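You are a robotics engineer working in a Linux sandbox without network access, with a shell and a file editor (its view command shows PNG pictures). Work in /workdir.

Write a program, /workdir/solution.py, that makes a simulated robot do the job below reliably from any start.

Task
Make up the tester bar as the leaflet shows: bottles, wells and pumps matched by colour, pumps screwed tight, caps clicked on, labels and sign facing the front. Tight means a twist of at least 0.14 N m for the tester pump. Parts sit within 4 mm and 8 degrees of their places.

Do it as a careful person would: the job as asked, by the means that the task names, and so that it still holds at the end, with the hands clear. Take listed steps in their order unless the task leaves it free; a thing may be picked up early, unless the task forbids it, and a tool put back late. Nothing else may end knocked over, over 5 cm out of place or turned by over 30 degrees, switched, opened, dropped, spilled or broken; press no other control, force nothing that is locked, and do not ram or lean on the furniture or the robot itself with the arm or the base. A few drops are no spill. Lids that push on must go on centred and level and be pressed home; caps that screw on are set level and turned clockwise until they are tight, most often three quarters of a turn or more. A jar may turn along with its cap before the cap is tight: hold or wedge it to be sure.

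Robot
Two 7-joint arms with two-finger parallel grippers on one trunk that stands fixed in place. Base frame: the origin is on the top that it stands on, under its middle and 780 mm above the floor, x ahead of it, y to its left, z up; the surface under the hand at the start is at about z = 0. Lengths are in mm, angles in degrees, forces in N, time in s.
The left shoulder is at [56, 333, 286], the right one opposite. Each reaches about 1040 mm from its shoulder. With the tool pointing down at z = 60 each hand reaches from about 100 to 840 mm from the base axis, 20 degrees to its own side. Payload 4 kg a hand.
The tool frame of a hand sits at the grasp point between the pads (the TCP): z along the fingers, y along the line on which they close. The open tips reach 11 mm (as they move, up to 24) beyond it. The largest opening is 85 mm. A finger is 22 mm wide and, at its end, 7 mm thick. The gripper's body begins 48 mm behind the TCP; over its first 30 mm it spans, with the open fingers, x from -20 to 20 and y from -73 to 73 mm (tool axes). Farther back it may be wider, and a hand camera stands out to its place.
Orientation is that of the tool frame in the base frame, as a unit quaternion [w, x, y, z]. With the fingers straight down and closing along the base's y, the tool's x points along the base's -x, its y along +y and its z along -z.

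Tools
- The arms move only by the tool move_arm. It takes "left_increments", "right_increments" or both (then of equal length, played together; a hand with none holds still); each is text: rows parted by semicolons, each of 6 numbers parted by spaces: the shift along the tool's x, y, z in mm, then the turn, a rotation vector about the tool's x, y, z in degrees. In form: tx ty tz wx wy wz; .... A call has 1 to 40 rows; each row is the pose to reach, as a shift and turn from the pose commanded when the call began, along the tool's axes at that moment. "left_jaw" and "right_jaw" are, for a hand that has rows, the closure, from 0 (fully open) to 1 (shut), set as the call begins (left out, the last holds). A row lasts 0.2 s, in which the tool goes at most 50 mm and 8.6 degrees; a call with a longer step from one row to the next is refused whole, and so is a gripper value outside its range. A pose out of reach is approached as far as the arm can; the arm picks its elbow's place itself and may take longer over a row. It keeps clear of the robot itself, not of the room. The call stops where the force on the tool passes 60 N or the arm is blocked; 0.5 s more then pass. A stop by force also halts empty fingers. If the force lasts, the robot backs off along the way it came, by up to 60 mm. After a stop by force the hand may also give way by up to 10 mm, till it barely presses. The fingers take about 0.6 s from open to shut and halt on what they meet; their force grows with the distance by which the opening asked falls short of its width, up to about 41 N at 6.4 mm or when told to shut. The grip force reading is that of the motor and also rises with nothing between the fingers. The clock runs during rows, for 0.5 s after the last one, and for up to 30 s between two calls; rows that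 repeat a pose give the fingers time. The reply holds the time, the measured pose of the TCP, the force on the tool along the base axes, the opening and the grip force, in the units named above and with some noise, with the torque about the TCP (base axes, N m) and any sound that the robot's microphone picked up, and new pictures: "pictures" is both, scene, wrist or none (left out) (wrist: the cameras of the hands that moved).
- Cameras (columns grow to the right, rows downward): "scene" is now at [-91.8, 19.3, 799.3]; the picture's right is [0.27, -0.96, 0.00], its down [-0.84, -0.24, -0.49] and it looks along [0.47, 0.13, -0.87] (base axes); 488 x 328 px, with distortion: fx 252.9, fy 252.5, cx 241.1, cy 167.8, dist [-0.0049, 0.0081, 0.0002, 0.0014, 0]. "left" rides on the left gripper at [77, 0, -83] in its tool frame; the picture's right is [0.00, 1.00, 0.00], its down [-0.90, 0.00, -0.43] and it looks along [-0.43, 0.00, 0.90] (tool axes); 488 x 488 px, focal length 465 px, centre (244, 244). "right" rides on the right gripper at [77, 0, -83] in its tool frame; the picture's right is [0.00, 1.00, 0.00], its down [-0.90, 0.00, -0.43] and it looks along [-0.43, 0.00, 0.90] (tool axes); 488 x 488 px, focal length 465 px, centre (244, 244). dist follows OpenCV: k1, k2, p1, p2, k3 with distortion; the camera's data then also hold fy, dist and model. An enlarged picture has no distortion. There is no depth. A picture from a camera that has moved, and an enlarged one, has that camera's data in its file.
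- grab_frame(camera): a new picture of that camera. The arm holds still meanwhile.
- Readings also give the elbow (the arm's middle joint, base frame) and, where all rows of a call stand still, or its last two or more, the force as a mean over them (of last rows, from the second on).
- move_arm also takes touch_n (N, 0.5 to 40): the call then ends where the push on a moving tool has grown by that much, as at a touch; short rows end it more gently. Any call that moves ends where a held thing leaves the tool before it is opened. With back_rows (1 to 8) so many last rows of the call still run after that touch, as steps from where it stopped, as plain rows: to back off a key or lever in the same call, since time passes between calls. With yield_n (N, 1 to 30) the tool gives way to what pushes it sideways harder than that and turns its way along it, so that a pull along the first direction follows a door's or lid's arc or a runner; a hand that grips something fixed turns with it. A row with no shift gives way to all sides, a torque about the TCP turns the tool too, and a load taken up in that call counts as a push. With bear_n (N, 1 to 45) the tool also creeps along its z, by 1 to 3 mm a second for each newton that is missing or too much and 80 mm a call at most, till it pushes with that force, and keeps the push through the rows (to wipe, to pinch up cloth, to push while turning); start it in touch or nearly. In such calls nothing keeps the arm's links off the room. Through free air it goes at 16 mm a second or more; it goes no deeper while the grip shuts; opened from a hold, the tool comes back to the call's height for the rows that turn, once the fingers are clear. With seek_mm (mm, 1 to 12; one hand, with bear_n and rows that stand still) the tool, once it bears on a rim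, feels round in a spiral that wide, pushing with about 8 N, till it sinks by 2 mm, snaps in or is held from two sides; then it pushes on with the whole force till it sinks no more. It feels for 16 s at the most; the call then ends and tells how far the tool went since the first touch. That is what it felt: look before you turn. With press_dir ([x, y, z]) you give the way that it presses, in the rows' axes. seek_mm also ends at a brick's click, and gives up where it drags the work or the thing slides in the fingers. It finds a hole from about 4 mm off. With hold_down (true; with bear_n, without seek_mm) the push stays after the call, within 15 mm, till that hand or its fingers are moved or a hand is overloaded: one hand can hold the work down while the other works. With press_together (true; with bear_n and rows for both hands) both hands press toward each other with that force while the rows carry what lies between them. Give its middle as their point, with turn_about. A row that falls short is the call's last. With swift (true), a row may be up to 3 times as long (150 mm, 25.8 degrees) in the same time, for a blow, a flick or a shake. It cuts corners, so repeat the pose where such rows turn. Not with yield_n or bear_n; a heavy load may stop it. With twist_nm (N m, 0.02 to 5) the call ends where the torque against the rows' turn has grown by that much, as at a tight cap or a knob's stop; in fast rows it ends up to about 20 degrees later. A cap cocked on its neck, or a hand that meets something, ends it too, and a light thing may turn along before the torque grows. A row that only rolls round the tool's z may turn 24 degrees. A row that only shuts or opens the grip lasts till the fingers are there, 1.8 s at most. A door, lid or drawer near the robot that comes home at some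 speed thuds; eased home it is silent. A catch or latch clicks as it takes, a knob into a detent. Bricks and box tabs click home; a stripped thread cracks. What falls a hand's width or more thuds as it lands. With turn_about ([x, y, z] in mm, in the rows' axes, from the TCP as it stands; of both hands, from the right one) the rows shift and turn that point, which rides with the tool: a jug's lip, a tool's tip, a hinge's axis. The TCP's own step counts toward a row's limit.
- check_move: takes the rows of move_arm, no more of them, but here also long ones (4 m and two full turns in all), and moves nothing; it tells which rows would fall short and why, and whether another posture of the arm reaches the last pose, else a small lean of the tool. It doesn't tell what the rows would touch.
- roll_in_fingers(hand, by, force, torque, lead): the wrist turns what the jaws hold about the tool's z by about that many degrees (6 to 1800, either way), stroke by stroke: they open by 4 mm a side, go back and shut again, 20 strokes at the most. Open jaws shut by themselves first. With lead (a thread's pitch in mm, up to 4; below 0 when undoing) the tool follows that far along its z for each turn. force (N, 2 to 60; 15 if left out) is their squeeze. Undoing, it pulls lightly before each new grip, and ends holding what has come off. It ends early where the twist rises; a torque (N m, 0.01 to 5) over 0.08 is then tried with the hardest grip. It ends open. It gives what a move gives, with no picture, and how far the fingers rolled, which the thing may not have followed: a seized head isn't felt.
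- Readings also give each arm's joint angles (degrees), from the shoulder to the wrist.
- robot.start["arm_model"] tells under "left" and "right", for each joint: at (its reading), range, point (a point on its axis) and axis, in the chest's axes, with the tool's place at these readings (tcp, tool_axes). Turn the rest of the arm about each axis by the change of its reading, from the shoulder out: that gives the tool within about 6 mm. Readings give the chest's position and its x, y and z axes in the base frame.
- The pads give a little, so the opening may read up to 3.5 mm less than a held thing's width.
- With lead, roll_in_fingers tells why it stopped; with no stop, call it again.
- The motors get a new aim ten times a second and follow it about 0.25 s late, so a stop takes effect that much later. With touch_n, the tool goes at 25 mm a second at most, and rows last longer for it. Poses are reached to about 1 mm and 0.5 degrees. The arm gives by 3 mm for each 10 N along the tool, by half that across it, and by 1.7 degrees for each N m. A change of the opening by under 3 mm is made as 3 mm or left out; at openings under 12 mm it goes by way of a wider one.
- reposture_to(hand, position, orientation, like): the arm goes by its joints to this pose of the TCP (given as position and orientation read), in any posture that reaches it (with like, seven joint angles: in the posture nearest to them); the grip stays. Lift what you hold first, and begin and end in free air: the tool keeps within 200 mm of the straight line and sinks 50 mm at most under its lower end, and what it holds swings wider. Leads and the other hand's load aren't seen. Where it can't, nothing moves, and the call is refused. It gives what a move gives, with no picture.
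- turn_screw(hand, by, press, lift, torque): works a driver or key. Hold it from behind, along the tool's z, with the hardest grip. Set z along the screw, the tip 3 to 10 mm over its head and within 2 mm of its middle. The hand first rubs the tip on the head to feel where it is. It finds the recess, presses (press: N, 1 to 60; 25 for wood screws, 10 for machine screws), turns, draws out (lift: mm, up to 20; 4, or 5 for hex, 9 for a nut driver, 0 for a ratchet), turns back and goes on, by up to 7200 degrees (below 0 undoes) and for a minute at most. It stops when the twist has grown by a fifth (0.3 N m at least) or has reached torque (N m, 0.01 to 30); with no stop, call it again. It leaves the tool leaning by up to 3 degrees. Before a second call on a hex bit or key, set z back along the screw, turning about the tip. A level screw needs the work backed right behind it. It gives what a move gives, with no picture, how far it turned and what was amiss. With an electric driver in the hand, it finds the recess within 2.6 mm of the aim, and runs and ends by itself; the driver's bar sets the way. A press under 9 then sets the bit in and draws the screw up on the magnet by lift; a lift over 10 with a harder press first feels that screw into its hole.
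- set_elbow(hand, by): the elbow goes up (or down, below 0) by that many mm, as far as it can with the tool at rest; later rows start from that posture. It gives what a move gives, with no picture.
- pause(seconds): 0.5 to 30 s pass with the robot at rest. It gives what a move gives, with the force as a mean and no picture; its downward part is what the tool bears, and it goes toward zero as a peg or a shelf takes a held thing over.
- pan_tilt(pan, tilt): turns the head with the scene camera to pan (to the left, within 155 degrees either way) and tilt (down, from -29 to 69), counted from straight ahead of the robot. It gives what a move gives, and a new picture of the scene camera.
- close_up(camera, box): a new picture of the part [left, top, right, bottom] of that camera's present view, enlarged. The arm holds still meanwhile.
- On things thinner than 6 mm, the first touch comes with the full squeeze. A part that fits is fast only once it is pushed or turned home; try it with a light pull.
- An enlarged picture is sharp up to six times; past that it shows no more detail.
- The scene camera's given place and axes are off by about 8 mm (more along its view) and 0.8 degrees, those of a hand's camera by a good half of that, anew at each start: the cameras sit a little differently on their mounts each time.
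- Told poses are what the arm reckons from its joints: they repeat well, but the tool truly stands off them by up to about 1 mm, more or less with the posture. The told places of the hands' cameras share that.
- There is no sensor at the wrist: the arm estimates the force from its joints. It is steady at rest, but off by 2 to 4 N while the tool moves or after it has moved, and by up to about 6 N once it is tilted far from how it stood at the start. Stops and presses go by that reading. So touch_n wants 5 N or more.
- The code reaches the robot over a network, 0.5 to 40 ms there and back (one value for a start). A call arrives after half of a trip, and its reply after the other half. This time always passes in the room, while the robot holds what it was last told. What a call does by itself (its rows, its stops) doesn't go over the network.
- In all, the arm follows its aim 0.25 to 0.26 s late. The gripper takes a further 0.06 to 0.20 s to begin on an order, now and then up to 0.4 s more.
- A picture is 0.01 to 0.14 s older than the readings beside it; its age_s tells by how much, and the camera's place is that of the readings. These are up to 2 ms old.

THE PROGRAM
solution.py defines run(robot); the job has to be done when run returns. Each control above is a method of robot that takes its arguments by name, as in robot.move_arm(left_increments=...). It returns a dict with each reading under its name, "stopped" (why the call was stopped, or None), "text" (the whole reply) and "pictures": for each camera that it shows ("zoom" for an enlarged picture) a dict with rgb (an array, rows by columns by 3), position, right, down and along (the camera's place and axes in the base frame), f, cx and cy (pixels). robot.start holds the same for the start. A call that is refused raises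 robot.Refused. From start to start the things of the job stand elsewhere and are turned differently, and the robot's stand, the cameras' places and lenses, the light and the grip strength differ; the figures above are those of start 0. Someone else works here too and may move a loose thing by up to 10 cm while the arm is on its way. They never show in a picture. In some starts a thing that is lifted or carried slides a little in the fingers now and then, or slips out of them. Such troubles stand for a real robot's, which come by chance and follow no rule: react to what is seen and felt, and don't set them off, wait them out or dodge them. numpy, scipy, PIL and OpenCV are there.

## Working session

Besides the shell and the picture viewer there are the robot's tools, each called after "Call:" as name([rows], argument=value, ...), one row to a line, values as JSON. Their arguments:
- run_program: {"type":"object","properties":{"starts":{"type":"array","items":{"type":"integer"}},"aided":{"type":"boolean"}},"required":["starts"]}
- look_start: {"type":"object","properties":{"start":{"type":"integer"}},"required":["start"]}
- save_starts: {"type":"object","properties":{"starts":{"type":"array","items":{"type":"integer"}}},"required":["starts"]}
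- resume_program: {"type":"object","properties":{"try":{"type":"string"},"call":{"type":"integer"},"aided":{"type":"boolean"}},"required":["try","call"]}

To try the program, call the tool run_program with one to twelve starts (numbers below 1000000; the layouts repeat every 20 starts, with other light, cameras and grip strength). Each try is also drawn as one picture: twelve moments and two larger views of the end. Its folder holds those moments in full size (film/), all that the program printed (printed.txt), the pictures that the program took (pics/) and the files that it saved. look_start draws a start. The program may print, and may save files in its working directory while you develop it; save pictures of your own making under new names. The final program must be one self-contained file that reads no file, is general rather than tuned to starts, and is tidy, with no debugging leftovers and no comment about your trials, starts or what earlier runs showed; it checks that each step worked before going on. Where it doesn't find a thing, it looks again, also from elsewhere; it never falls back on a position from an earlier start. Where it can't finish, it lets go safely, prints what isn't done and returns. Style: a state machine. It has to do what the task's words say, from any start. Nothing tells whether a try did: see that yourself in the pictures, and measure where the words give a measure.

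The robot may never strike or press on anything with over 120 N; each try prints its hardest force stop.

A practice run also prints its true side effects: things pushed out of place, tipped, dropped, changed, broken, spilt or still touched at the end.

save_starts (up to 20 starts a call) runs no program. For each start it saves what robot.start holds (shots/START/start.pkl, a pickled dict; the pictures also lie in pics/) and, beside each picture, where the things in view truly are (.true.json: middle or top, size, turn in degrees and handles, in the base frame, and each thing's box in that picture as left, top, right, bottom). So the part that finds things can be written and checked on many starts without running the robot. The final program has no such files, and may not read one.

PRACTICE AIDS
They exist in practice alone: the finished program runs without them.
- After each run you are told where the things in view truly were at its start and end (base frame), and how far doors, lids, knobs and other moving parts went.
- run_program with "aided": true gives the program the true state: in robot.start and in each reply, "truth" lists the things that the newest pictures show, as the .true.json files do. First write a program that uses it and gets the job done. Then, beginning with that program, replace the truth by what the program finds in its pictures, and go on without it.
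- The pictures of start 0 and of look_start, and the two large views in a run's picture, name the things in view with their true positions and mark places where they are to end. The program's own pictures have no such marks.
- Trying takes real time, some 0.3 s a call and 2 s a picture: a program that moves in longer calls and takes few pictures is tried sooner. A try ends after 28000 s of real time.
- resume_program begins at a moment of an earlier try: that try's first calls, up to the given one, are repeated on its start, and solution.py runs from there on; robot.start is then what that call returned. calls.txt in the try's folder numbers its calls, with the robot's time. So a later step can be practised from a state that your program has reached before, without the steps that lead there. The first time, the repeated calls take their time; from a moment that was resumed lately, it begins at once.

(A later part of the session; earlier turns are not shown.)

```bash
cd /workdir && cat src/p7_job.py dev/wrap.py
```

```text
# ---------------------------------------------------------------- the job

class State(enum.Enum):
    START = enum.auto()
    SURVEY = enum.auto()
    CHOOSE = enum.auto()
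    PICK = enum.auto()
    CARRY = enum.auto()
    SEAT = enum.auto()
    RELEASE = enum.auto()
    SCREW = enum.auto()
    PRESS = enum.auto()
    CHECK = enum.auto()
    RECOVER = enum.auto()
    REVIEW = enum.auto()
    FINISH = enum.auto()
    END = enum.auto()


@dataclass(eq=False)
class Task:
    """One part to be put in its place on the bar; `well` is None for the sign."""
    kind: Kind
    well: int = None
    part: Part = None      # once it is in its place
    done: bool = False
    troubles: int = 0


BAR_SPOTS = ((290, 230), (290, 0), (290, 450), (430, 230), (290, -230))
PART_SPOTS = ((320, -210), (320, 550), (250, 30), (220, 290), (250, -450), (200, 750), (470, -50), (80, 100), (80, -130),
              (470, -400), (470, 700))
POKES = ((0, 0), (0, 0), (1.2, 0), (-1.2, 0), (0, 1.2), (0, -1.2), (2.4, 0), (-2.4, 0))
MOST_TROUBLES = 7
TOUCH = 7.0
TIGHT_TWIST = 0.22


class Job:
    def __init__(self, robot):
        self.robot = robot
        self.arms = [Arm(robot, 'right'), Arm(robot, 'left')]
        self.arm = self.arms[1]
        self.world = World(self.arms)
        self.bars = {}
        self.tasks = [Task(kind, well) for kind in STEPS[:3] for well in range(4)] + [Task(SIGNS)]
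        self.task = self.part = self.plan = None
        self.holding = self.snapped = False
        self.failures, self.troubles, self.reviews, self.seatings = [], 0, 0, 0

    def run(self):
        state = State.START
        while state is not State.END:
            try:
                state = getattr(self, state.name.lower())()
            except (Trouble, self.robot.Refused) as trouble:
                print('%s: %s' % (state.name.lower(), trouble))
                self.troubles += 1
                state = State.END if state is State.FINISH else State.FINISH if self.troubles > 40 else State.RECOVER
        missing = [self.name(task) for task in self.tasks if not task.done]
        print('Not done: ' + ', '.join(missing) if missing else 'The tester bar is made up.')

    # ---- helpers

    def name(self, task):
        colours = self.world.colours
        return task.kind.name if task.well is None else '%s of the %s well' % (
            task.kind.name, colours[task.well] if colours else 'number %d' % (task.well + 1))

    def planner(self, part=None):
        return Planner(self.world, self.arm, part, self.failures)

    def below(self, task):
        """The tasks at the same well that come before a task."""
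        return [other for other in self.tasks[:self.tasks.index(task)] if other.well == task.well]

    def goal(self, task):
        bar = self.bars.get(self.arm, self.world.bar)
        if task.kind is SIGNS:
            return bar @ shift(SLOT_AHEAD)
        if task.kind is BOTTLES:
            return bar @ well_place(task.well)
        return shift(*self.below(task)[-1].part.pose[:2, 3], bar[2, 3] + task.kind.seat)

    def targets(self, task):
        goal = self.goal(task)
        return [goal @ turn(z=yaw) for yaw in ALL_ROUND] if task.kind.shape.round else [goal]

    def travel(self, goal):
        arm, carried = self.arm, self.part if self.holding else None
        balls = hand_balls(arm.opening)
        if carried:
            load = carried.shape.balls
            balls = np.vstack([balls, np.c_[apply(inverse(self.plan.hold), load[:, :3]), load[:, 3]]])
        arm.travel(goal, Obstacles(self.world.blocks(carried) + self.world.clutter), balls)

    def park(self):
        arm = self.arm
        self.travel(shift(*arm.shoulder[:2] + [110, 380 * arm.sign], 380) @ downward(40 * arm.sign))

    def use(self, arm):
        """One arm works at a time, while the other waits at its own side."""
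        if arm is not self.arm:
            self.park()
            self.arm = arm

    def picture(self):
        self.arm.move(self.arm.pose, rest=0)
        return View(self.arm, self.robot.grab_frame(camera=self.arm.side)['pictures'][self.arm.side])

    def look_from(self, options):
        """A view from the best of (penalty, arm, pose)."""
        arm, pose = self.planner().best_pose(options, FULL_OPENING)
        self.use(arm)
        self.travel(pose)
        if arm.opening < 80:
            arm.set_opening(FULL_OPENING)
        return self.picture()

    def look_at(self, point, distance, slope=0.0, sides=ALL_ROUND, arms=None):
        """A view of a point from one of some sides, which may be given with penalties."""
        options = []
        for arm, side, nearer in itertools.product(arms or self.arms, sides, (0, 50)):
            pose = arm.view_pose(point, side, distance - nearer, slope)
            angles = arm.angles_for(pose)
            if angles is not None:
                penalty = sides[side] if isinstance(sides, dict) else 0.0
                options.append((penalty + nearer / 5 + abs(angles - arm.angles).sum() / 100, arm, pose))
        if not options:
            raise Trouble('no camera gets there')
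        return self.look_from(options)

    def look_twice(self, point, arms=None):
        first = self.look_at(point, 480, arms=arms)
        return first, self.look_at(point, 440, 20, arms=[self.arm])

    def calibrate(self):
        """Finds the bar with the working arm's camera, and from views of it how that camera sits on its hand."""
        arm, world = self.arm, self.world
        for spot in BAR_SPOTS if world.bar is None else [world.bar[:2, 3] + [20, 0]] * 2:
            overview = self.look_at((*spot, 0), 530, arms=[arm])
            balance_white(overview)
            bar = find_bar(overview)
            if bar is not None:
                break
        else:
            raise Trouble('the tester bar is not in sight')
        world.bar = bar if world.bar is None else world.bar
        rim = shift(*apply(bar @ well_place(3), [0, 0, WELL_DEPTH]))
        outward = heading(rim[:2, 3] - arm.shoulder[:2])
        views = [overview]
        for side, lean, distance in ((90, 0, 80), (90, 25, 110), (-90, -25, 110), (-90, 0, 80)):
            options = [(abs(extra) / 5 + farther / 5, arm, rim @ downward(outward + side + extra, lean) @ shift(z=-distance - farther))
                       for extra in (0, -25, 25, -50, 50) for farther in (0, 30, 60, 100)]
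            views.append(self.look_from(options))
        for search in (16, 5, 5, 0):
            bar = shift(*bar[:2, 3], WELL_FLOOR) @ turn(z=heading(bar[:2, 0]))
            bar = fit(WELL_PIECES, bar, (bar, (10, 10, 1, 0, 0, 3)), views, 1.5, search, calibrate=True)
        if min(merit(view, WELL, 'tinted', bar @ well_place(3)) for view in views) < PLAUSIBLE:
            raise Trouble('the views of the bar disagree')
        world.bar = self.bars[arm] = bar
        world.colours = well_colours(overview, bar)
        return overview

    def search(self, parts):
        """Looks for parts where they were last seen, and then all over the counter, until they are found."""
        near = [part.last_seen[:2] for part in parts if part.pose is None and part.last_seen is not None]
        spots = sorted(PART_SPOTS, key=lambda spot: np.linalg.norm(spot - near[0])) if near else PART_SPOTS
        for spot in near + list(spots):
            if all(part.pose is not None for part in parts):
                return
            try:
                views = self.look_twice((*spot, 20))
            except Trouble:
                continue
            self.recheck(views[0])
            self.world.identify([views])

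    def recheck(self, view):
        """Brings the loose parts in a view up to date; tells which of them it has judged."""
        judged = [part for part in self.world.known() if part.loose and self.world.in_sight(part, view)]
        for part in judged:
            if not self.world.confirm(part, view):
                part.lose(part.middle)
        return judged

    def orient(self, part):
        """Makes out a part's printed face or a cap's open end, looking at one side and, in doubt, at the other."""
        if part.kind is PUMPS:
            return
        flip = shift(z=34) @ turn(y=180) if part.kind is CAPS else turn(z=180)
        sides, evidence = [part.pose, part.pose @ flip], 0.0
        while sides and abs(evidence) < 0.75:
            fronts = [-pose[:3, 2] if part.kind is CAPS else pose[:3, 0] for pose in sides]
            fronts = [front for front in fronts if front[2] > -0.5]
            if not fronts:
                break
            level = abs(fronts[0][2]) < 0.5
            around = {heading(front) + extra: abs(extra) / 4 for front in fronts for extra in (0, -15, 15, -30, 30)}
            distance, slope = (240, 36) if part.kind is CAPS else (330, 30)
            view = self.look_at(part.middle, distance, slope * level, around if level else ALL_ROUND)
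            if not self.world.confirm(part, view):
                part.lose(part.middle)
                return
            eye = apply(inverse(part.pose), view.camera[:3, 3]) - part.shape.middle
            facing = (-eye[2] if part.kind is CAPS else eye[0]) > 0
            pose = part.pose if facing else part.pose @ flip
            if part.kind is CAPS:
                near = self.enlarged(view, pose[:3, 3], 30)
                seen = fit(part.pieces, part.pose, resting_slack(CAP, part.pose, 1, 0), [near], 1.0)
                found = hollow_evidence(near, seen if facing else seen @ flip)
            else:
                found = print_evidence(view, part, pose)
            evidence += found if facing else -found
            sides = [side for side in sides if difference(side, pose)[1] > 90]
        if evidence < 0:
            part.pose = part.pose @ flip
        part.oriented = True

    def enlarged(self, view, point, half_width):
        pixel, half = view.project(point), half_width * view.scale(point)
        box = np.clip(np.r_[pixel - half, pixel + half], 0, view.rgb.shape[0]).astype(int).tolist()
        return View(self.arm, self.robot.close_up(camera=self.arm.side, box=box)['pictures']['zoom'])

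    def must_hold(self, reply=None):
        if self.arm.opening < self.plan.width - (3.0 if self.part.kind is CAPS else 3.8):
            raise Trouble('the %s is not in the fingers' % self.part)

    def grip_in(self, view):
        """Corrects the hold by what a view shows of the part in the fingers. Tells whether it had slid."""
        part, tool = self.part, view.tool
        expected, pads = tool @ inverse(self.plan.hold), tool @ shift(z=14)
        view.cover([])
        spin = 0.0 if part.shape.round else 2.0
        seen = expected
        for search in (10, 3):
            seen = fit(part.pieces, seen, (pads, (4, 0.3, 4, 0.3, 6, spin)), [view], 2.5, search)
        if merit(view, part.shape, part.paint, seen) < PLAUSIBLE - 0.1:
            raise Trouble('the %s has shifted too far in the fingers' % part)
        ends = np.array([[0, 0, part.shape.blocks[0][0]], [0, 0, part.shape.blocks[-1][1]]])
        slid = np.linalg.norm(apply(seen, ends) - apply(expected, ends), axis=1).max() > 3.0
        self.probe('grip', expected=expected, seen=seen, view=view)
        if not slid:
            seen = fit(part.pieces, expected, (pads, (0.5, 0.2, 0.4, 0.1, 0.3, spin)), [view], 1.5)
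        self.plan.hold, part.pose = inverse(seen) @ tool, seen
        return slid

    def target_in(self, view):
        """Corrects the target by what a view shows of the place, beside the part in the fingers."""
        task, goal = self.task, self.goal(self.task)
        under = [other.part for other in self.below(task)]
        self.world.hide_nearer(view, goal[:3, 3], under)
        if under:
            pieces = [(part.shape, part.paint, inverse(goal) @ part.pose) for part in under[-1:]]
        else:
            pieces = [(shape, paint, inverse(goal) @ self.bars[self.arm] @ place) for shape, paint, place in WELL_PIECES]
            pieces = pieces if task.kind is BOTTLES else [(SLOT, 'white', np.eye(4))]
        slack = (1.5, 1.5, 0, 0, 0, 0) if task.kind is not SIGNS else (0.5, 0.5, 0, 0, 0, 0)
        seen = fit(pieces, goal, (goal, slack), [view], 1.5, 0 if task.kind is SIGNS else 3)
        self.probe('target', goal=goal, seen=seen, view=view, pieces=pieces)
        self.plan.target[:3, 3] = seen[:3, 3]

    def probe(self, tag, **values):
        pass

    def let_go(self):
        arm = self.arm
        arm.set_opening(self.plan.width + RELEASE_GAP)
        self.holding = False
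        arm.move(raised(arm.pose, 15), pace=8)
        arm.move(arm.lifted_to(arm.pose, arm.pose[2, 3] + HOVER - 15), rest=1)

    def push(self, depth, force):
        """Presses down by a force, but no deeper than `depth`; notes a cap's click."""
        reply = self.arm.move(raised(self.arm.pose, -depth), pace=2.5, touch_n=force)
        self.snapped |= 'snap' in reply['text'] or 'click' in reply['text']
        self.probe('push', reply=reply)

    # ---- states

    def start(self):
        for arm in self.arms:
            arm.move(raised(arm.pose, max(380 - arm.pose[2, 3], 0)), opening=FULL_OPENING)
            angles = arm.angles_for(arm.pose)
            angles[6] = np.clip(angles[6], -150, 150)
            arm.swing_to(arm.pose_at(angles))
        return State.SURVEY

    def survey(self):
        world, overviews, pairs = self.world, [], []
        for arm, spot in zip(self.arms, PART_SPOTS):
            self.use(arm)
            overviews.append(self.calibrate())
            pairs.append(self.look_twice((*spot, 20), [arm]))
        world.locate_leaflet(overviews + [view for pair in pairs for view in pair])
        world.identify(pairs)
        for view, _ in pairs:
            world.note_clutter(view)
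        return State.CHOOSE

    def choose(self):
        """Takes up the leaflet's next step: looks over its parts afresh and picks the one that is easiest to get."""
        self.task = None
        ready = [task for task in self.tasks if not task.done and task.troubles < MOST_TROUBLES
                 and all(other.done for other in self.below(task))]
        if not ready:
            return State.REVIEW
        tasks = [task for task in ready if task.kind is ready[0].kind]
        self.task = tasks[0]
        for task in tasks:
            if task.part:
                self.task, self.part = task, task.part
                return State.SCREW if task.kind is PUMPS else State.PRESS
        pairs = [(task, part) for task in tasks for part in self.world.parts if part.kind is task.kind and part.loose
                 and (part.kind is SIGNS or part.colour == self.world.colours[task.well] or part.kind is CAPS and task is tasks[0])]
        parts = [part for _, part in pairs]
        unseen = [part for part in parts if part.pose is not None]
        while unseen:
            group = [part.middle for part in unseen if np.linalg.norm(part.middle - unseen[0].middle) < 160]
            judged = self.recheck(self.look_at(np.mean(group, 0), 380))
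< truncated lines 323-344 >
...self.picture()) or difference(before, part.pose)[1] > 15:
            self.failures.pop()
            part.lose(part.middle)
            raise Trouble('the %s is no longer where it was' % part)
        tool = part.pose @ plan.hold
        arm.move(raised(tool, HOVER - 10))
        arm.move(raised(tool, 6), pace=5, touch_n=TOUCH)
        if arm.pose[2, 3] > tool[2, 3] + 9:
            raise Trouble('the hand met something on its way to the %s' % part)
        arm.move(tool, pace=3, rest=1)
        arm.settle(tool)
        held = inverse(arm.pose) @ part.pose
        arm.set_opening(plan.width - part.kind.squeeze)
        self.probe('closed')
        if not plan.width - 3.8 < arm.opening < plan.width + 2.5:
            raise Trouble('the fingers did not close well on the %s' % part)
        plan.hold = inverse(shift(y=-apply(held, [0, 0, part.kind.grip_height])[1]) @ held)
        self.holding, self.seatings, self.snapped = True, 0, False
        self.failures.pop()
        arm.move(raised(arm.pose, 20), pace=5)
        self.must_hold()
        return State.CARRY

    def carry(self):
        """Brings the part over its target and looks at both, the pump a second time from closer."""
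        arm, plan, kind = self.arm, self.plan, self.part.kind
        heights = [20.0] if not plan.final else [kind.entry + 14, 34.0] if kind is PUMPS else [kind.entry + 14]
        for height in heights:
            for _ in range(3):
                over = raised(plan.target @ plan.hold, height)
                if arm.leeway(over) < -2:
                    raise Trouble('the target is out of reach with this hold')
                if difference(arm.pose, over)[0] > 90 or height == heights[0] and difference(arm.pose, over)[0] > 25:
                    self.travel(over)
                else:
                    arm.move(over, pace=6, rest=1, touch_n=TOUCH)
                self.must_hold()
                view = self.picture()
                slid = self.grip_in(view)
                if plan.final:
                    self.target_in(view)
                if not slid:
                    break
            aim = plan.target @ plan.hold
            arm.settle(raised(aim, arm.pose[2, 3] - aim[2, 3]))
        return State.SEAT

    def seat(self):
        """Lowers the part until it touches; where it catches on a rim, tries again a little to the side."""
        arm, plan, kind = self.arm, self.plan, self.part.kind
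        aim = plan.target @ plan.hold
        sideways = turn(z=heading(aim[:2, 1]) + 90)
        height = min(arm.pose[2, 3] - aim[2, 3], (9 if kind is PUMPS else kind.entry) + 4) if plan.final else 6.0
        self.seatings += 1
        for poke in POKES:
            goal = shift(*apply(sideways, [*poke, 0])) @ aim
            arm.move(raised(goal, height), pace=6, rest=1)
            arm.settle(raised(goal, height))
            reply = arm.move(raised(goal, -6), pace=3, touch_n=TOUCH)
            self.snapped |= 'snap' in reply['text']
            self.must_hold()
            gap = arm.pose[2, 3] - aim[2, 3]
            self.probe('poke', poke=poke, gap=gap, reply=reply, goal=goal)
            if gap < (kind.leftover if plan.final else 4.0):
                return State.RELEASE
            height = gap + 4
        arm.move(raised(aim, kind.entry + 14 if plan.final else 20), pace=8)
        if self.seatings >= 3:
            raise Trouble('the %s does not go into its place' % self.part)
        return State.CARRY

    def release(self):
        arm, part, plan = self.arm, self.part, self.plan
        part.pose, part.views = shift(*(arm.pose @ inverse(plan.hold))[:2, 3] - plan.target[:2, 3]) @ plan.target, []
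        if plan.final and part.kind is CAPS:
            for force in (16, 12):
                if not self.snapped:
                    self.push(force / 3 + 4, force)
            arm.move(raised(arm.pose, max(arm.force[2], 0) * 0.3))
        self.let_go()
        if not plan.final:
            return State.CHOOSE
        self.task.part, part.loose = part, False
        return State.CHECK

    def check(self):
        """Looks whether the part stands in its place, once the fingers are off it."""
        task, part, view = self.task, self.part, self.picture()
        self.world.hide_nearer(view, part.middle, [part] + [other.part for other in self.below(task)])
        goal = self.goal(task)
        seen = fit(part.pieces, part.pose, resting_slack(part.shape, part.pose, 2, 0), [view], 2.0, 4.0)
        quality = merit(view, part.shape, part.paint, seen)
        distance, angle = difference(goal, seen)
        self.probe('check', seen=seen, view=view, quality=quality, distance=distance, angle=angle)
        if quality < PLAUSIBLE - 0.1 or distance > 3.5 or angle > 7 and not part.shape.round:
            task.part = None
            part.lose(part.middle)
            raise Trouble('the %s is not in its place' % part)
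        part.pose = seen
        if part.kind is PUMPS:
            return State.SCREW
        if part.kind is CAPS and not self.snapped:
            return State.PRESS
        task.done = True
        print('%s: done' % self.name(task))
        return State.CHOOSE

    def screw(self):
        """Turns the pump clockwise, stroke by stroke, until the twist that it holds is well over the one asked for."""
        task, part = self.task, self.part
        seated = shift(*part.pose[:2, 3], self.goal(task)[2, 3])
        arm, hold = self.planner(part).screwing(seated)
        self.use(arm)
        self.plan = Plan(0, arm, hold, 30)
        self.travel(raised(seated @ hold, HOVER))
        arm.set_opening(30 + PICK_GAP)
        view = self.picture()
        view.cover([])
        part.pose = fit(part.pieces, part.pose, resting_slack(PUMP, part.pose, 2, 0), [view], 2.0, 4.0)
        seated[:2, 3] = part.pose[:2, 3]

        def tool_at(angle, turned):
            return raised(seated @ turn(z=-angle) @ hold, -min(THREAD_PITCH * turned / 360, THREAD_TRAVEL))

        turned = 360 * (seated[2, 3] - part.pose[2, 3]) / THREAD_PITCH
        arm.move(raised(tool_at(0, turned), 6), pace=5, touch_n=TOUCH)
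        if arm.pose[2, 3] > tool_at(0, turned)[2, 3] + 9:
            raise Trouble('the hand met something on its way to the %s' % part)
        for _ in range(11):
            arm.move(tool_at(0, turned), rest=1)
            arm.settle(tool_at(0, turned))
            arm.set_opening(0)
            self.must_hold()
            start = arm.pose
            reply = arm.play([tool_at(angle, turned + angle) for angle in np.arange(6, STROKE + 1, 6)], twist_nm=0.3)
            angle, loaded = difference(start, arm.pose)[1], arm.torque[2]
            turned += angle
            part.pose = raised(seated, -min(THREAD_PITCH * turned / 360, THREAD_TRAVEL))
            arm.set_opening(30 + RELEASE_GAP)
            twist = loaded - arm.torque[2]
            self.probe('stroke', reply=reply, turned=turned, twist=twist)
            if abs(twist) > TIGHT_TWIST and turned > 270:
                self.let_go()
                part.pose = raised(seated, -THREAD_TRAVEL)
                task.done = True
                print('%s: done, twist %.2f N m' % (self.name(task), abs(twist)))
                return State.CHOOSE
            arm.play([tool_at(back, turned) for back in np.linspace(angle, 0, 2 + int(angle / 8))[1:]])
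        raise Trouble('the %s does not get tight' % part)

    def press(self):
        """Presses a cap home with the shut fingertips."""
        task, part = self.task, self.part
        top = shift(*part.pose[:2, 3], self.goal(task)[2, 3] + 34)
        options = [(0.4 * abs(lean), arm, top @ downward(side, lean) @ shift(-9 * np.sign(lean), 0, -finger_reach(0)))
                   for arm in self.arms for side in ALL_ROUND for lean in (0, 10, -10, 20, -20)]
        arm, tool = self.planner(part).best_pose(options, 0.0)
        self.use(arm)
        self.travel(raised(tool, 25))
        arm.set_opening(0)
        arm.move(raised(tool, -4), pace=3, touch_n=TOUCH)
        self.snapped = False
        for force in (20, 20):
            if not self.snapped:
                self.push(force / 3 + 4, force)
        depth = arm.pose[2, 3] - tool[2, 3]
        arm.move(raised(tool, 40), pace=10)
        if not self.snapped and depth > 2.5:
            raise Trouble('the cap does not click on')
        task.done = True
        print('%s: done' % self.name(task))
        return State.CHOOSE

    def recover(self):
        """Frees the hand after a trouble: a part still in it is set down, one that has gone is sought again."""
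        arm, part = self.arm, self.part
        if self.task:
            self.task.troubles += 1
        if self.holding:
            self.holding = False
            if arm.opening > self.plan.width - 3.0:
                self.holding = True
                self.put_down()
            else:
                part.lose(arm.pose[:3, 3])
        if arm.opening < 60:
            arm.set_opening(arm.opening + 12)
        arm.move(arm.lifted_to(arm.pose, arm.pose[2, 3] + HOVER), pace=12)
        return State.CHOOSE if len(self.bars) == 2 else State.SURVEY if self.troubles < 3 else State.FINISH

    def put_down(self):
        """Sets the part in the fingers down on the free mat, as it hangs."""
        arm, part, plan = self.arm, self.part, self.plan
        part.pose = arm.pose @ inverse(plan.hold)
        planner = self.planner(part)
        places = [place @ turn(z=yaw) for place in planner.resting_places() for yaw in (ALL_ROUND if part.shape.round else [0])]
        costs = [planner.placing(arm, plan.hold, plan.width, [place], HOVER)[0] + difference(place, part.pose)[1] / 10 for place in places]
        if costs and min(costs) < math.inf:
            tool = places[int(np.argmin(costs))] @ plan.hold
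            self.travel(raised(tool, 35))
            arm.move(raised(tool, -10), pace=4, touch_n=TOUCH)
        where = arm.pose[:3, 3]
        self.let_go()
        part.lose(where)

    def review(self):
        return State.FINISH

    def finish(self):
        if self.holding:
            self.put_down()
        self.park()
        return State.END


def run(robot):
    Job(robot).run()


# ======== development wrapper
import pickle, time, traceback, re
np.set_printoptions(suppress=True, precision=1, linewidth=200)
LOG = open('log.txt', 'w')
T0 = time.process_time()
DUMP = []
def log(*a):
    print(*a, file=LOG, flush=True)
class Spy:
    def __init__(s, robot):
        s._r = robot; s.start = robot.start; s.Refused = robot.Refused; s.n = 0; s.clock = 0; s.truth = []; s.pics = 0
    def __getattr__(s, name):
        f = getattr(s._r, name)
        def g(**k):
            try: r = f(**k)
            except s._r.Refused as e:
                log('   REFUSED', name, str(e)[:150]); raise
            s.n += 1; s.clock = r.get('clock', s.clock)
            if r.get('pictures'): s.truth = r.get('truth', []); s.pics += 1
            st = r.get('stopped'); h = re.search(r'heard[^\n]*', r['text'])
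            if (st and 'touch_n' not in k and 'twist_nm' not in k) or h: log('   #%d' % s.n, name, 'STOP' if st else '', str(st or '')[:120], h.group(0)[:60] if h else '')
            return r
        return g
def shot(job, tag, view, things):
    im = np.clip(view.rgb * 1.15, 0, 255).astype(np.uint8)[:, :, ::-1].copy()
    for sh, c, p in things:
        for u in Outline(view, sh, c, p).pixels - .5: cv2.circle(im, (int(u[0] * 16), int(u[1] * 16)), 8, (255, 0, 255), -1, cv2.LINE_AA, 4)
    cv2.imwrite('d%04d_%s.jpg' % (job.robot.n, tag), im)
def probe(self, tag, **v):
    a, p = self.arm, self.part; pre = '  #%d %s' % (self.robot.n, tag)
    if tag == 'grip':
        pads = v['view'].tool @ shift(z=14)
        log(pre, as_step(inverse(pads) @ v['seen'] @ inverse(v['expected']) @ pads), 'm %.2f' % merit(v['view'], p.shape, p.paint, v['seen']), 'open', a.opening)
    elif tag == 'target':
        log(pre, v['seen'][:2, 3] - v['goal'][:2, 3], 'm %.2f' % max(merit(v['view'], s, c, v['seen'] @ q) for s, c, q in v['pieces']))
        h = v['view'].hidden; v['view'].hidden = v['view'].fingers
        shot(self, tag, v['view'], [(s, c, v['seen'] @ q) for s, c, q in v['pieces']] + [(p.shape, p.paint, p.pose)])
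    elif tag == 'poke': log(pre, v['poke'], 'gap %.1f' % v['gap'], 'lat', a.pose[:2, 3] - v['goal'][:2, 3], 'F', a.force, 'touch' if v['reply']['stopped'] else 'NO TOUCH')
    elif tag == 'push': log(pre, 'z %.1f' % (a.pose @ inverse(self.plan.hold))[2, 3], 'F', a.force, self.snapped)
    elif tag == 'closed': log(pre, 'open', a.opening, 'F', a.force)
    elif tag == 'check':
        log(pre, 'm %.2f d %.1f a %.1f' % (v['quality'], v['distance'], v['angle'])); shot(self, tag, v['view'], [(p.shape, p.paint, v['seen'])])
    elif tag == 'stroke': log(pre, '%.0f tw %.2f' % (v['turned'], v['twist']), 'F', np.array(v['reply'][a.side + '_contact_force']), 'STOP' if v['reply']['stopped'] else '')
    else: log(pre, v)
Job.probe = probe
def traced(name):
    f = getattr(Job, name)
    def g(self):
        extra = ''
        if name == 'pick':
            P = self.plan; t = self.part.pose @ P.hold; u = P.target @ P.hold
            extra = '%s %s at %s slant %.0f w%.0f cost %.0f lean %.0f/%.0f side %.0f/%.0f %s well %s' % (P.arm.side, self.part, self.part.middle, slant(self.part.pose), P.width, P.cost, 180 - slant(t), 180 - slant(u), heading(t[:2, 0]), heading(u[:2, 0]), 'final' if P.final else 'STAGE', self.task.well)
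        if name in ('pick', 'recover', 'screw', 'press', 'survey', 'review', 'finish'): log('#%d t=%.0f cpu=%.0f %s %s' % (self.robot.n, self.robot.clock, time.process_time() - T0, name.upper(), extra))
        try: r = f(self)
        except Trouble as e:
            log('TROUBLE #%d' % self.robot.n, name, e); raise
        if name == 'survey':
            for arm in self.arms: log(' ', arm.side, 'mount', arm.mount, 'bar', self.bars[arm][:3, 3], '%.1f' % heading(self.bars[arm][:2, 0]))
            log(' ', self.world.colours, 'leaflet', None if self.world.leaflet is None else apply(self.world.leaflet, [-97, 0, 0]), 'clutter', [(inverse(b[0])[:2, 3].round().tolist(), np.round(b[1][:2]).tolist()) for b in self.world.clutter])
            log(' ', ' | '.join('%s %s' % (q, None if q.pose is None else q.middle) for q in self.world.parts))
        return r
    setattr(Job, name, g)
for s_ in State:
    if s_ is not State.END: traced(s_.name.lower())
def spy_on(name):
    f = globals()[name]
    def g(*a):
        r = f(*a); log('  ', name, '%.2f' % r)
        if name == 'hollow_evidence': cv2.imwrite('h%d_%.2f.jpg' % (time.process_time() * 10, r), a[0].rgb[:, :, ::-1])
        return r
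    globals()[name] = g
spy_on('print_evidence'); spy_on('hollow_evidence')
def run(robot):
    job = Job(Spy(robot))
    try: job.run()
    except Exception:
        log(traceback.format_exc()); raise
    log('END calls %d pics %d t=%.0f' % (job.robot.n, job.robot.pics, job.robot.clock), [job.name(t) for t in job.tasks if not t.done])
```

```bash
cd /workdir && sed -n 225,275p src/p7_job.py; cat src/p4_vision.py
```

```text
        return View(self.arm, self.robot.close_up(camera=self.arm.side, box=box)['pictures']['zoom'])

    def must_hold(self, reply=None):
        if self.arm.opening < self.plan.width - (3.0 if self.part.kind is CAPS else 3.8):
            raise Trouble('the %s is not in the fingers' % self.part)

    def grip_in(self, view):
        """Corrects the hold by what a view shows of the part in the fingers. Tells whether it had slid."""
        part, tool = self.part, view.tool
        expected, pads = tool @ inverse(self.plan.hold), tool @ shift(z=14)
        view.cover([])
        spin = 0.0 if part.shape.round else 2.0
        seen = expected
        for search in (10, 3):
            seen = fit(part.pieces, seen, (pads, (4, 0.3, 4, 0.3, 6, spin)), [view], 2.5, search)
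        if merit(view, part.shape, part.paint, seen) < PLAUSIBLE - 0.1:
            raise Trouble('the %s has shifted too far in the fingers' % part)
        ends = np.array([[0, 0, part.shape.blocks[0][0]], [0, 0, part.shape.blocks[-1][1]]])
        slid = np.linalg.norm(apply(seen, ends) - apply(expected, ends), axis=1).max() > 3.0
        self.probe('grip', expected=expected, seen=seen, view=view)
        if not slid:
            seen = fit(part.pieces, expected, (pads, (0.5, 0.2, 0.4, 0.1, 0.3, spin)), [view], 1.5)
        self.plan.hold, part.pose = inverse(seen) @ tool, seen
        return slid

    def target_in(self, view):
        """Corrects the target by what a view shows of the place, beside the part in the fingers."""
        task, goal = self.task, self.goal(self.task)
        under = [other.part for other in self.below(task)]
        self.world.hide_nearer(view, goal[:3, 3], under)
        if under:
            pieces = [(part.shape, part.paint, inverse(goal) @ part.pose) for part in under[-1:]]
        else:
            pieces = [(shape, paint, inverse(goal) @ self.bars[self.arm] @ place) for shape, paint, place in WELL_PIECES]
            pieces = pieces if task.kind is BOTTLES else [(SLOT, 'white', np.eye(4))]
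        slack = (1.5, 1.5, 0, 0, 0, 0) if task.kind is not SIGNS else (0.5, 0.5, 0, 0, 0, 0)
        seen = fit(pieces, goal, (goal, slack), [view], 1.5, 0 if task.kind is SIGNS else 3)
        self.probe('target', goal=goal, seen=seen, view=view, pieces=pieces)
        self.plan.target[:3, 3] = seen[:3, 3]

    def probe(self, tag, **values):
        pass

    def let_go(self):
        arm = self.arm
        arm.set_opening(self.plan.width + RELEASE_GAP)
        self.holding = False
        arm.move(raised(arm.pose, 15), pace=8)
        arm.move(arm.lifted_to(arm.pose, arm.pose[2, 3] + HOVER - 15), rest=1)

    def push(self, depth, force):


# ---------------------------------------------------------------- seeing

# Each paint as ranges of log(red / green) and log(green / blue), with the softness of their ends.
PAINTS = {
    'brown': ((0.09, 0.33), (0.21, 0.80), 0.05),
    'orange': ((0.40, 2.0), (0.24, 4.0), 0.10),
    'yellow': ((0.16, 0.38), (0.72, 4.0), 0.08),
    'green': ((-4.0, -0.25), (0.14, 4.0), 0.10),
    'red': ((0.35, 4.0), (-0.4, 0.2), 0.10),
    'blue': ((-0.17, -0.045), (-0.14, 0.01), 0.04),
    'white': ((-0.05, 0.06), (-0.06, 0.07), 0.05),
}
COLOURS = ('brown', 'orange', 'yellow', 'green')
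MOUNT_SPREAD = np.array([4.5, 4.5, 7.0, 0.45, 0.45, 0.45])
VIEW_SPREAD = [0.25, 0.25, 0.4]


def sample(image, pixels):
    """The image's values at pixel places of any shape."""
    grid = np.asarray(pixels - 0.5, np.float32).reshape(len(pixels), -1, 2)
    values = cv2.remap(image, grid, None, cv2.INTER_LINEAR, borderMode=cv2.BORDER_REPLICATE)
    return values.reshape(pixels.shape[:-1] + image.shape[2:])


def convex_outline(pixels):
    return cv2.convexHull(pixels.astype(np.float32), returnPoints=False)[:, 0]


def inside(polygon, pixels, margin):
    """Which pixels lie within `margin` of a convex polygon."""
    sides = np.roll(polygon, -1, 0) - polygon
    outward = sides[:, ::-1] * [1, -1] / (np.linalg.norm(sides, axis=1)[:, None] + 1e-9)
    return (pixels @ outward.T - (polygon * outward).sum(1)).max(1) < margin


class View:
    """A picture of a hand's camera, with the place that it was taken from."""

    def __init__(self, arm, picture):
        self.arm, self.tool = arm, arm.pose
        self.told = shift(*picture['position'])
        axes = np.array([picture['right'], picture['down'], picture['along']], float).T
        self.told[:3, :3] = Rotation.from_matrix(axes).as_matrix()
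        self.focal, self.centre = picture['f'], np.array([picture['cx'], picture['cy']])
        self.rgb = cv2.GaussianBlur(np.asarray(picture['rgb'], np.float32), (0, 0), 0.8)
        self.fingers = np.zeros(self.rgb.shape[:2], np.uint8)
        balls = hand_balls(arm.opening)
        balls = balls[balls[:, 2] > -60]
        centres = apply(self.tool, balls[:, :3])
        for centre, pixel, radius in zip(centres, self.project(centres), balls[:, 3]):
            cv2.circle(self.fingers, tuple(int(v) for v in pixel), int((radius + 2.5) * self.scale(centre)), 1, -1)
        self.hidden, self.maps = self.fingers, {}

    @property
    def camera(self):
        return self.told @ from_step(self.arm.mount)

    def project(self, points, camera=None):
        local = apply(inverse(self.camera if camera is None else camera), points)
        return local[..., :2] / np.maximum(local[..., 2:], 5.0) * self.focal + self.centre

    def scale(self, point):
        """Pixels to a millimetre at a point."""
        return self.focal / max(apply(inverse(self.camera), point)[2], 5.0)

    def on_level(self, pixel, height):
        """The point at a height that a pixel shows."""
        camera = self.camera
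        ray = camera[:3, :3] @ np.r_[(np.asarray(pixel) - self.centre) / self.focal, 1.0]
        return camera[:3, 3] + ray * (height - camera[2, 3]) / min(ray[2], -0.1)

    def shows(self, pixels, border=4):
        """Which pixels lie in the picture and aren't covered."""
        size = np.array(self.hidden.shape[::-1])
        column, row = np.clip(pixels, 0, size - 1).astype(int).T
        return ((pixels > border) & (pixels < size - border)).all(-1) & (self.hidden[row, column] == 0)

    def cover(self, things):
        """Leaves out what the fingers and some things (shape, pose) cover."""
        self.hidden = self.fingers.copy()
        for shape, pose in things:
            for corners, _ in shape.solids:
                pixels = np.clip(self.project(apply(pose, corners)), -3000, 3000)
                polygon = pixels[convex_outline(pixels)].astype(np.int32)
                cv2.fillConvexPoly(self.hidden, polygon, 1)
                cv2.polylines(self.hidden, [polygon], True, 1, 5)

    def chroma(self):
        """log(red / green) and log(green / blue) of each pixel, with the camera's cast taken out."""
        logs = np.log(self.rgb / self.arm.white + 12.0)
        return logs[..., :2] - logs[..., 1:]

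    def likeness(self, paint):
        """How much each pixel looks like a paint, from 0 to 1; 'tinted' is any colour of the wells."""
        key = (paint, tuple(self.arm.white))
        if key not in self.maps:
            self.maps[key] = (np.minimum(sum(self.likeness(colour) for colour in COLOURS), 1) if paint == 'tinted'
                              else self.paint_map(paint))
        return self.maps[key]

    def paint_map(self, paint):
        *ranges, softness = PAINTS[paint]
        low, high = np.array(ranges, np.float32).T
        chroma, light = self.chroma(), self.rgb[..., 1] + 1
        likeness = np.clip(np.minimum(chroma - low, high - chroma) / softness + 0.5, 0, 1).prod(2)
        if paint == 'white':
            likeness *= np.clip(3 * light / np.median(light) - 1.5, 0, 1)
        if paint == 'blue':  # the mat has nearly the caps' hue: they are lighter and a little bluer
            mat = (likeness > 0.5) & (self.fingers == 0)
            hue, level = -0.02, 0.65 * np.median(light)
            if mat.mean() > 0.12:
                hue, level = np.percentile(chroma[mat, 1], 60), np.percentile(light[mat], 55)
            bluer = np.clip((hue - cv2.blur(chroma[..., 1], (5, 5))) / 0.04, -1, 1.3)
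            likeness *= np.clip(1.5 * (bluer + np.log(light / level) / 0.4) - 0.8, 0, 1)
        return likeness.astype(np.float32)

    def edge_field(self):
        """The direction of the edges as a vector of twice their angle, of length near 1 where they are clear."""
        if 'edges' not in self.maps:
            logs = np.log(self.rgb + 25.0)
            across, down = cv2.Sobel(logs, -1, 1, 0) / 8, cv2.Sobel(logs, -1, 0, 1) / 8
            xx, yy, xy = (cv2.GaussianBlur((a * b).sum(2), (0, 0), 1.0)
                          for a, b in ((across, across), (down, down), (across, down)))
            self.maps['edges'] = np.dstack([xx - yy, 2 * xy]) / (xx + yy + 0.035 ** 2)[..., None]
        return self.maps['edges']


class Outline:
    """The edges that a thing shows in a view: points in its frame, their pixels, normals and paints."""

    def __init__(self, view, shape, colour, pose, spacing=4.0):
        self.view = view
        camera = inverse(pose) @ view.camera
        eye = camera[2, 3]
        loops = []
        for corners, paint in shape.solids:
            pixels = view.project(corners, camera)
            order = convex_outline(pixels)
            loops.append((corners[order], pixels[order], paint or colour, 1.0))
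        bodies = [(corners[:, 2].mean(), pixels, paint) for corners, pixels, paint, _ in loops]
        for corners, paint, hole, facing in shape.rims:
            if (eye - corners[0, 2]) * facing > 10:
                pixels = view.project(corners, camera)
                order = convex_outline(pixels)
                loops.append((corners[order], pixels[order], paint or colour, -1.0 if hole else 1.0))
        points, normals, paints = [np.zeros((0, 3))], [np.zeros((0, 2))], []
        for index, (corners, pixels, paint, sense) in enumerate(loops):
            sides = np.roll(pixels, -1, 0) - pixels
            lengths = np.linalg.norm(sides, axis=1) + 1e-9
            ends = np.cumsum(lengths)
            count = int(np.clip(ends[-1] / spacing, 8, 160))
            along = (np.arange(count) + 0.5) * ends[-1] / count
            side = np.searchsorted(ends, along)
            share = (1 - (ends[side] - along) / lengths[side])[:, None]
            places = pixels[side] + sides[side] * share
            keep = view.shows(places)
            for other, (level, polygon, other_paint) in enumerate(bodies if index < len(bodies) else []):
                if other != index and (other_paint == paint or abs(level - eye) < abs(bodies[index][0] - eye)):
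                    keep &= ~inside(polygon, places, 0.5)
            points.append((corners[side] + (np.roll(corners, -1, 0) - corners)[side] * share)[keep])
            normals.append((sides[side, ::-1] * [sense, -sense] / lengths[side, None])[keep])
            paints += [paint] * int(keep.sum())
        self.points, self.normals, self.paints = np.vstack(points), np.vstack(normals), np.array(paints)
        self.pixels = view.project(self.points, camera)
        self.scale = view.scale(apply(pose, shape.middle))

    def painted(self, places):
        """The likeness to each point's own paint at pixel places, one row to a point."""
        result = np.zeros(places.shape[:-1], np.float32)
        for paint in set(self.paints):
            chosen = self.paints == paint
            result[chosen] = sample(self.view.likeness(paint), places[chosen])
        return result

    def agreement(self, offsets):
        """For each offset in pixels: how well the edges are there, the paint within them, and the paint without."""
        places = self.pixels[:, None] + offsets
        step = self.normals[:, None] * max(1.3, 1.2 * self.scale)
        across, down = self.normals.T
        doubled = np.c_[across ** 2 - down ** 2, 2 * across * down]
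        edges = (sample(self.view.edge_field(), places) * doubled[:, None]).sum(2).mean(0)
        return edges, self.painted(places - step).mean(0), self.painted(places + 2 * step).mean(0)

    def merit(self, offsets):
        if len(self.points) < 12:
            return np.zeros(len(offsets))
        edges, within, without = self.agreement(offsets)
        return 0.55 * edges + 0.45 * within - 0.15 * without

    def find_edges(self, reach):
        """Where the picture's edges lie along the normals, within `reach` pixels, and how clear each is."""
        step = max(0.5, reach / 24)
        offsets = np.arange(-math.ceil(reach / step) - 2, math.ceil(reach / step) + 3) * step
        places = self.pixels[:, None] + self.normals[:, None] * offsets[:, None]
        tangents = self.normals[:, None, ::-1] * [1, -1]
        profile = sum(sample(self.view.rgb, places + tangents * k) for k in (-1.2, 0, 1.2)) / 3
        slope = np.linalg.norm(profile[:, 2:] - profile[:, :-2], axis=2) / (2 * step)
        places, offsets, side = places[:, 1:-1], offsets[1:-1], self.normals[:, None] * 2.0
        fitting = np.clip(0.6 + self.painted(places - side) - 0.7 * self.painted(places + side), 0.15, None)
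        peaks = (slope[:, 1:-1] >= slope[:, :-2]) & (slope[:, 1:-1] >= slope[:, 2:])
        worth = (np.sqrt(slope) * fitting * np.exp(-0.5 * (offsets / reach) ** 2))[:, 1:-1] * peaks
        rows, best = np.arange(len(slope)), worth.argmax(1) + 1
        before, peak, after = (slope[rows, best + k] for k in (-1, 0, 1))
        found = offsets[best] + step * np.clip(0.5 * (before - after) / np.minimum(before - 2 * peak + after, -1e-6), -1, 1)
        return self.pixels + self.normals * found[:, None], peaks.any(1) * np.clip((peak - 1.5) / 4, 0, 1)


def offset_grid(span, count):
    steps = np.linspace(-span, span, count)
    return np.stack(np.meshgrid(steps, steps), -1).reshape(-1, 2)


def sightings(pieces, pose, views, reach, search):
    """The edges near the outlines of pieces: (view's index, outline, points, edges, clearness, reach in pixels)."""
    seen = []
    for index, view in enumerate(views):
        outlines = [(Outline(view, shape, colour, pose @ place), place) for shape, colour, place in pieces]
        outlines = [(outline, place) for outline, place in outlines if len(outline.points) > 3]
        offset = np.zeros(2)
        if search and outlines:
            offsets = offset_grid(search * outlines[0][0].scale, 1 + 2 * round(search * 1.3))
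            offset = offsets[sum(outline.merit(offsets) * len(outline.points) for outline, _ in outlines).argmax()]
        for outline, place in outlines:
            outline.pixels += offset
            pixels = max(1.6, reach * outline.scale)
            seen.append((index, outline, apply(place, outline.points), *outline.find_edges(pixels), pixels))
    return seen


def fit(pieces, pose, slack, views, reach=2.5, search=0.0, calibrate=False):
    """Moves a pose until the outlines of its pieces (shape, colour, place) lie on the edges in the views.

    `slack` tells how far the pose may be off along and about the axes of a frame: (frame, six spreads).
    The outlines are first slid to their best place within `search` mm; edges are then sought within `reach` mm.
    With `calibrate`, the place of the views' camera on its hand is corrected too.
    Each view may be a little off by itself, and its edges a little wide or narrow.
    """
    frame, spreads = slack
    local = inverse(frame) @ pose
    spreads = np.maximum(np.r_[spreads, MOUNT_SPREAD * calibrate, VIEW_SPREAD * len(views)], 1e-4)
    free = np.flatnonzero(spreads[:12] > 1e-3)
    state = np.zeros(len(spreads))
    state[6:12] = views[0].arm.mount * calibrate

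    def misses_at(values, view, outline, points, edges):
        camera = view.told @ from_step(values[6:12]) if calibrate else view.camera
        pixels = view.project(apply(frame @ from_step(values[:6]) @ local, points), camera)
        return ((pixels - edges) * outline.normals).sum(1)

    for stage, share in enumerate((1.0, 1.0, 0.6, 0.4, 0.25)):
        seen = sightings(pieces, pose, views, reach * share, search if stage == 0 else 0)
        for step in range(4):
            normal, pull = np.diag(spreads ** -2.0), state * spreads ** -2.0
            for index, outline, points, edges, weights, pixels in seen:
                given, own = (views[index], outline, points, edges), slice(12 + 3 * index, 15 + 3 * index)
                misses = misses_at(state, *given)
                slopes = np.zeros((len(points), len(state)))
                for k in free:
                    slopes[:, k] = (misses_at(state[:12] + 0.01 * np.eye(12)[k], *given) - misses) / 0.01
                slopes[:, own] = np.c_[outline.normals * (outline.scale + 1.0), np.ones(len(points))]
                misses += slopes[:, own] @ state[own]
                if stage or step:
                    weights = weights / (1 + (misses / max(0.6, 0.35 * pixels)) ** 2) ** 1.5
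                normal += slopes.T @ (slopes * weights[:, None])
                pull += slopes.T @ (misses * weights)
            state -= np.linalg.solve(normal, pull)
        pose = frame @ from_step(state[:6]) @ local
        if calibrate:
            views[0].arm.mount = state[6:12].copy()
    return pose


def resting_slack(shape, pose, across, height):
    """The slack of a thing that rests on a level top."""
    yaw = 0.0 if shape.round and slant(pose) < 5 else 15.0
    return shift(*apply(pose, shape.middle)), (across, across, height, 0, 0, yaw)


def merit(view, shape, colour, pose):
    """How well a view bears out a thing at a pose, from 0 to 1."""
    outline = Outline(view, shape, colour, pose, spacing=3.0)
    if len(outline.points) < 12:
        return 0.0
    edges, clearness = outline.find_edges(max(3.0, 1.5 * outline.scale))
    misses = ((edges - outline.pixels) * outline.normals).sum(1) / (0.45 + 0.2 * outline.scale)
    close = np.mean(np.sqrt(clearness) * np.exp(-0.5 * misses ** 2))
    return float(math.sqrt(close * max(outline.merit(np.zeros((1, 2)))[0], 0)))


def seeds(view, paint, level, areas):
    """The middles of the patches of a paint whose area in square mm lies between two bounds, the largest first."""
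    mask = ((view.likeness(paint) > 0.5) & (view.hidden == 0)).astype(np.uint8)
    mask = cv2.morphologyEx(cv2.morphologyEx(mask, cv2.MORPH_CLOSE, np.ones((3, 3))), cv2.MORPH_OPEN, np.ones((2, 2)))
    _, _, boxes, middles = cv2.connectedComponentsWithStats(mask)
    found = []
    for area, middle in zip(boxes[1:, cv2.CC_STAT_AREA], middles[1:] + 0.5):
        area /= view.scale(view.on_level(middle, level)) ** 2
        if areas[0] < area < areas[1]:
            found.append((area, middle))
    return [middle for _, middle in sorted(found, key=lambda item: -item[0])]


def match(view, shape, colour, pixel, levels):
    """The pose in which a shape, resting at one of the levels, best explains the picture near a pixel: (merit, pose)."""
    guesses = []
    for level, (index, rest) in itertools.product(levels, enumerate(shape.rests)):
        span = 1 if shape.round and index == 0 else 180 if index == 0 or shape in (CAP, SIGN) else 360
        middle = apply(rest, shape.middle)
        spot = view.on_level(pixel, level + middle[2])
        offsets = offset_grid(22 * view.scale(spot), 23)
        best = (0.0, None)
        for yaw in np.arange(0, span, shape.yaw_step):
            stance = turn(z=yaw) @ shift(*-middle) @ rest
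            merits = Outline(view, shape, colour, shift(*spot) @ stance, spacing=6.0).merit(offsets)
            if merits.max() > best[0]:
                best = merits.max(), shift(*view.on_level(pixel + offsets[merits.argmax()], spot[2])) @ stance
        guesses.append(best)
    guesses.sort(key=lambda guess: -guess[0])
    results = [(0.0, None)]
    for rough, pose in guesses[:3]:
        if rough > max(0.25, 0.75 * guesses[0][0]):
            pose = fit([(shape, colour, np.eye(4))], pose, resting_slack(shape, pose, 5, 0), [view], 3.0)
            results.append((merit(view, shape, colour, pose), pose))
    return max(results, key=lambda result: result[0])
```

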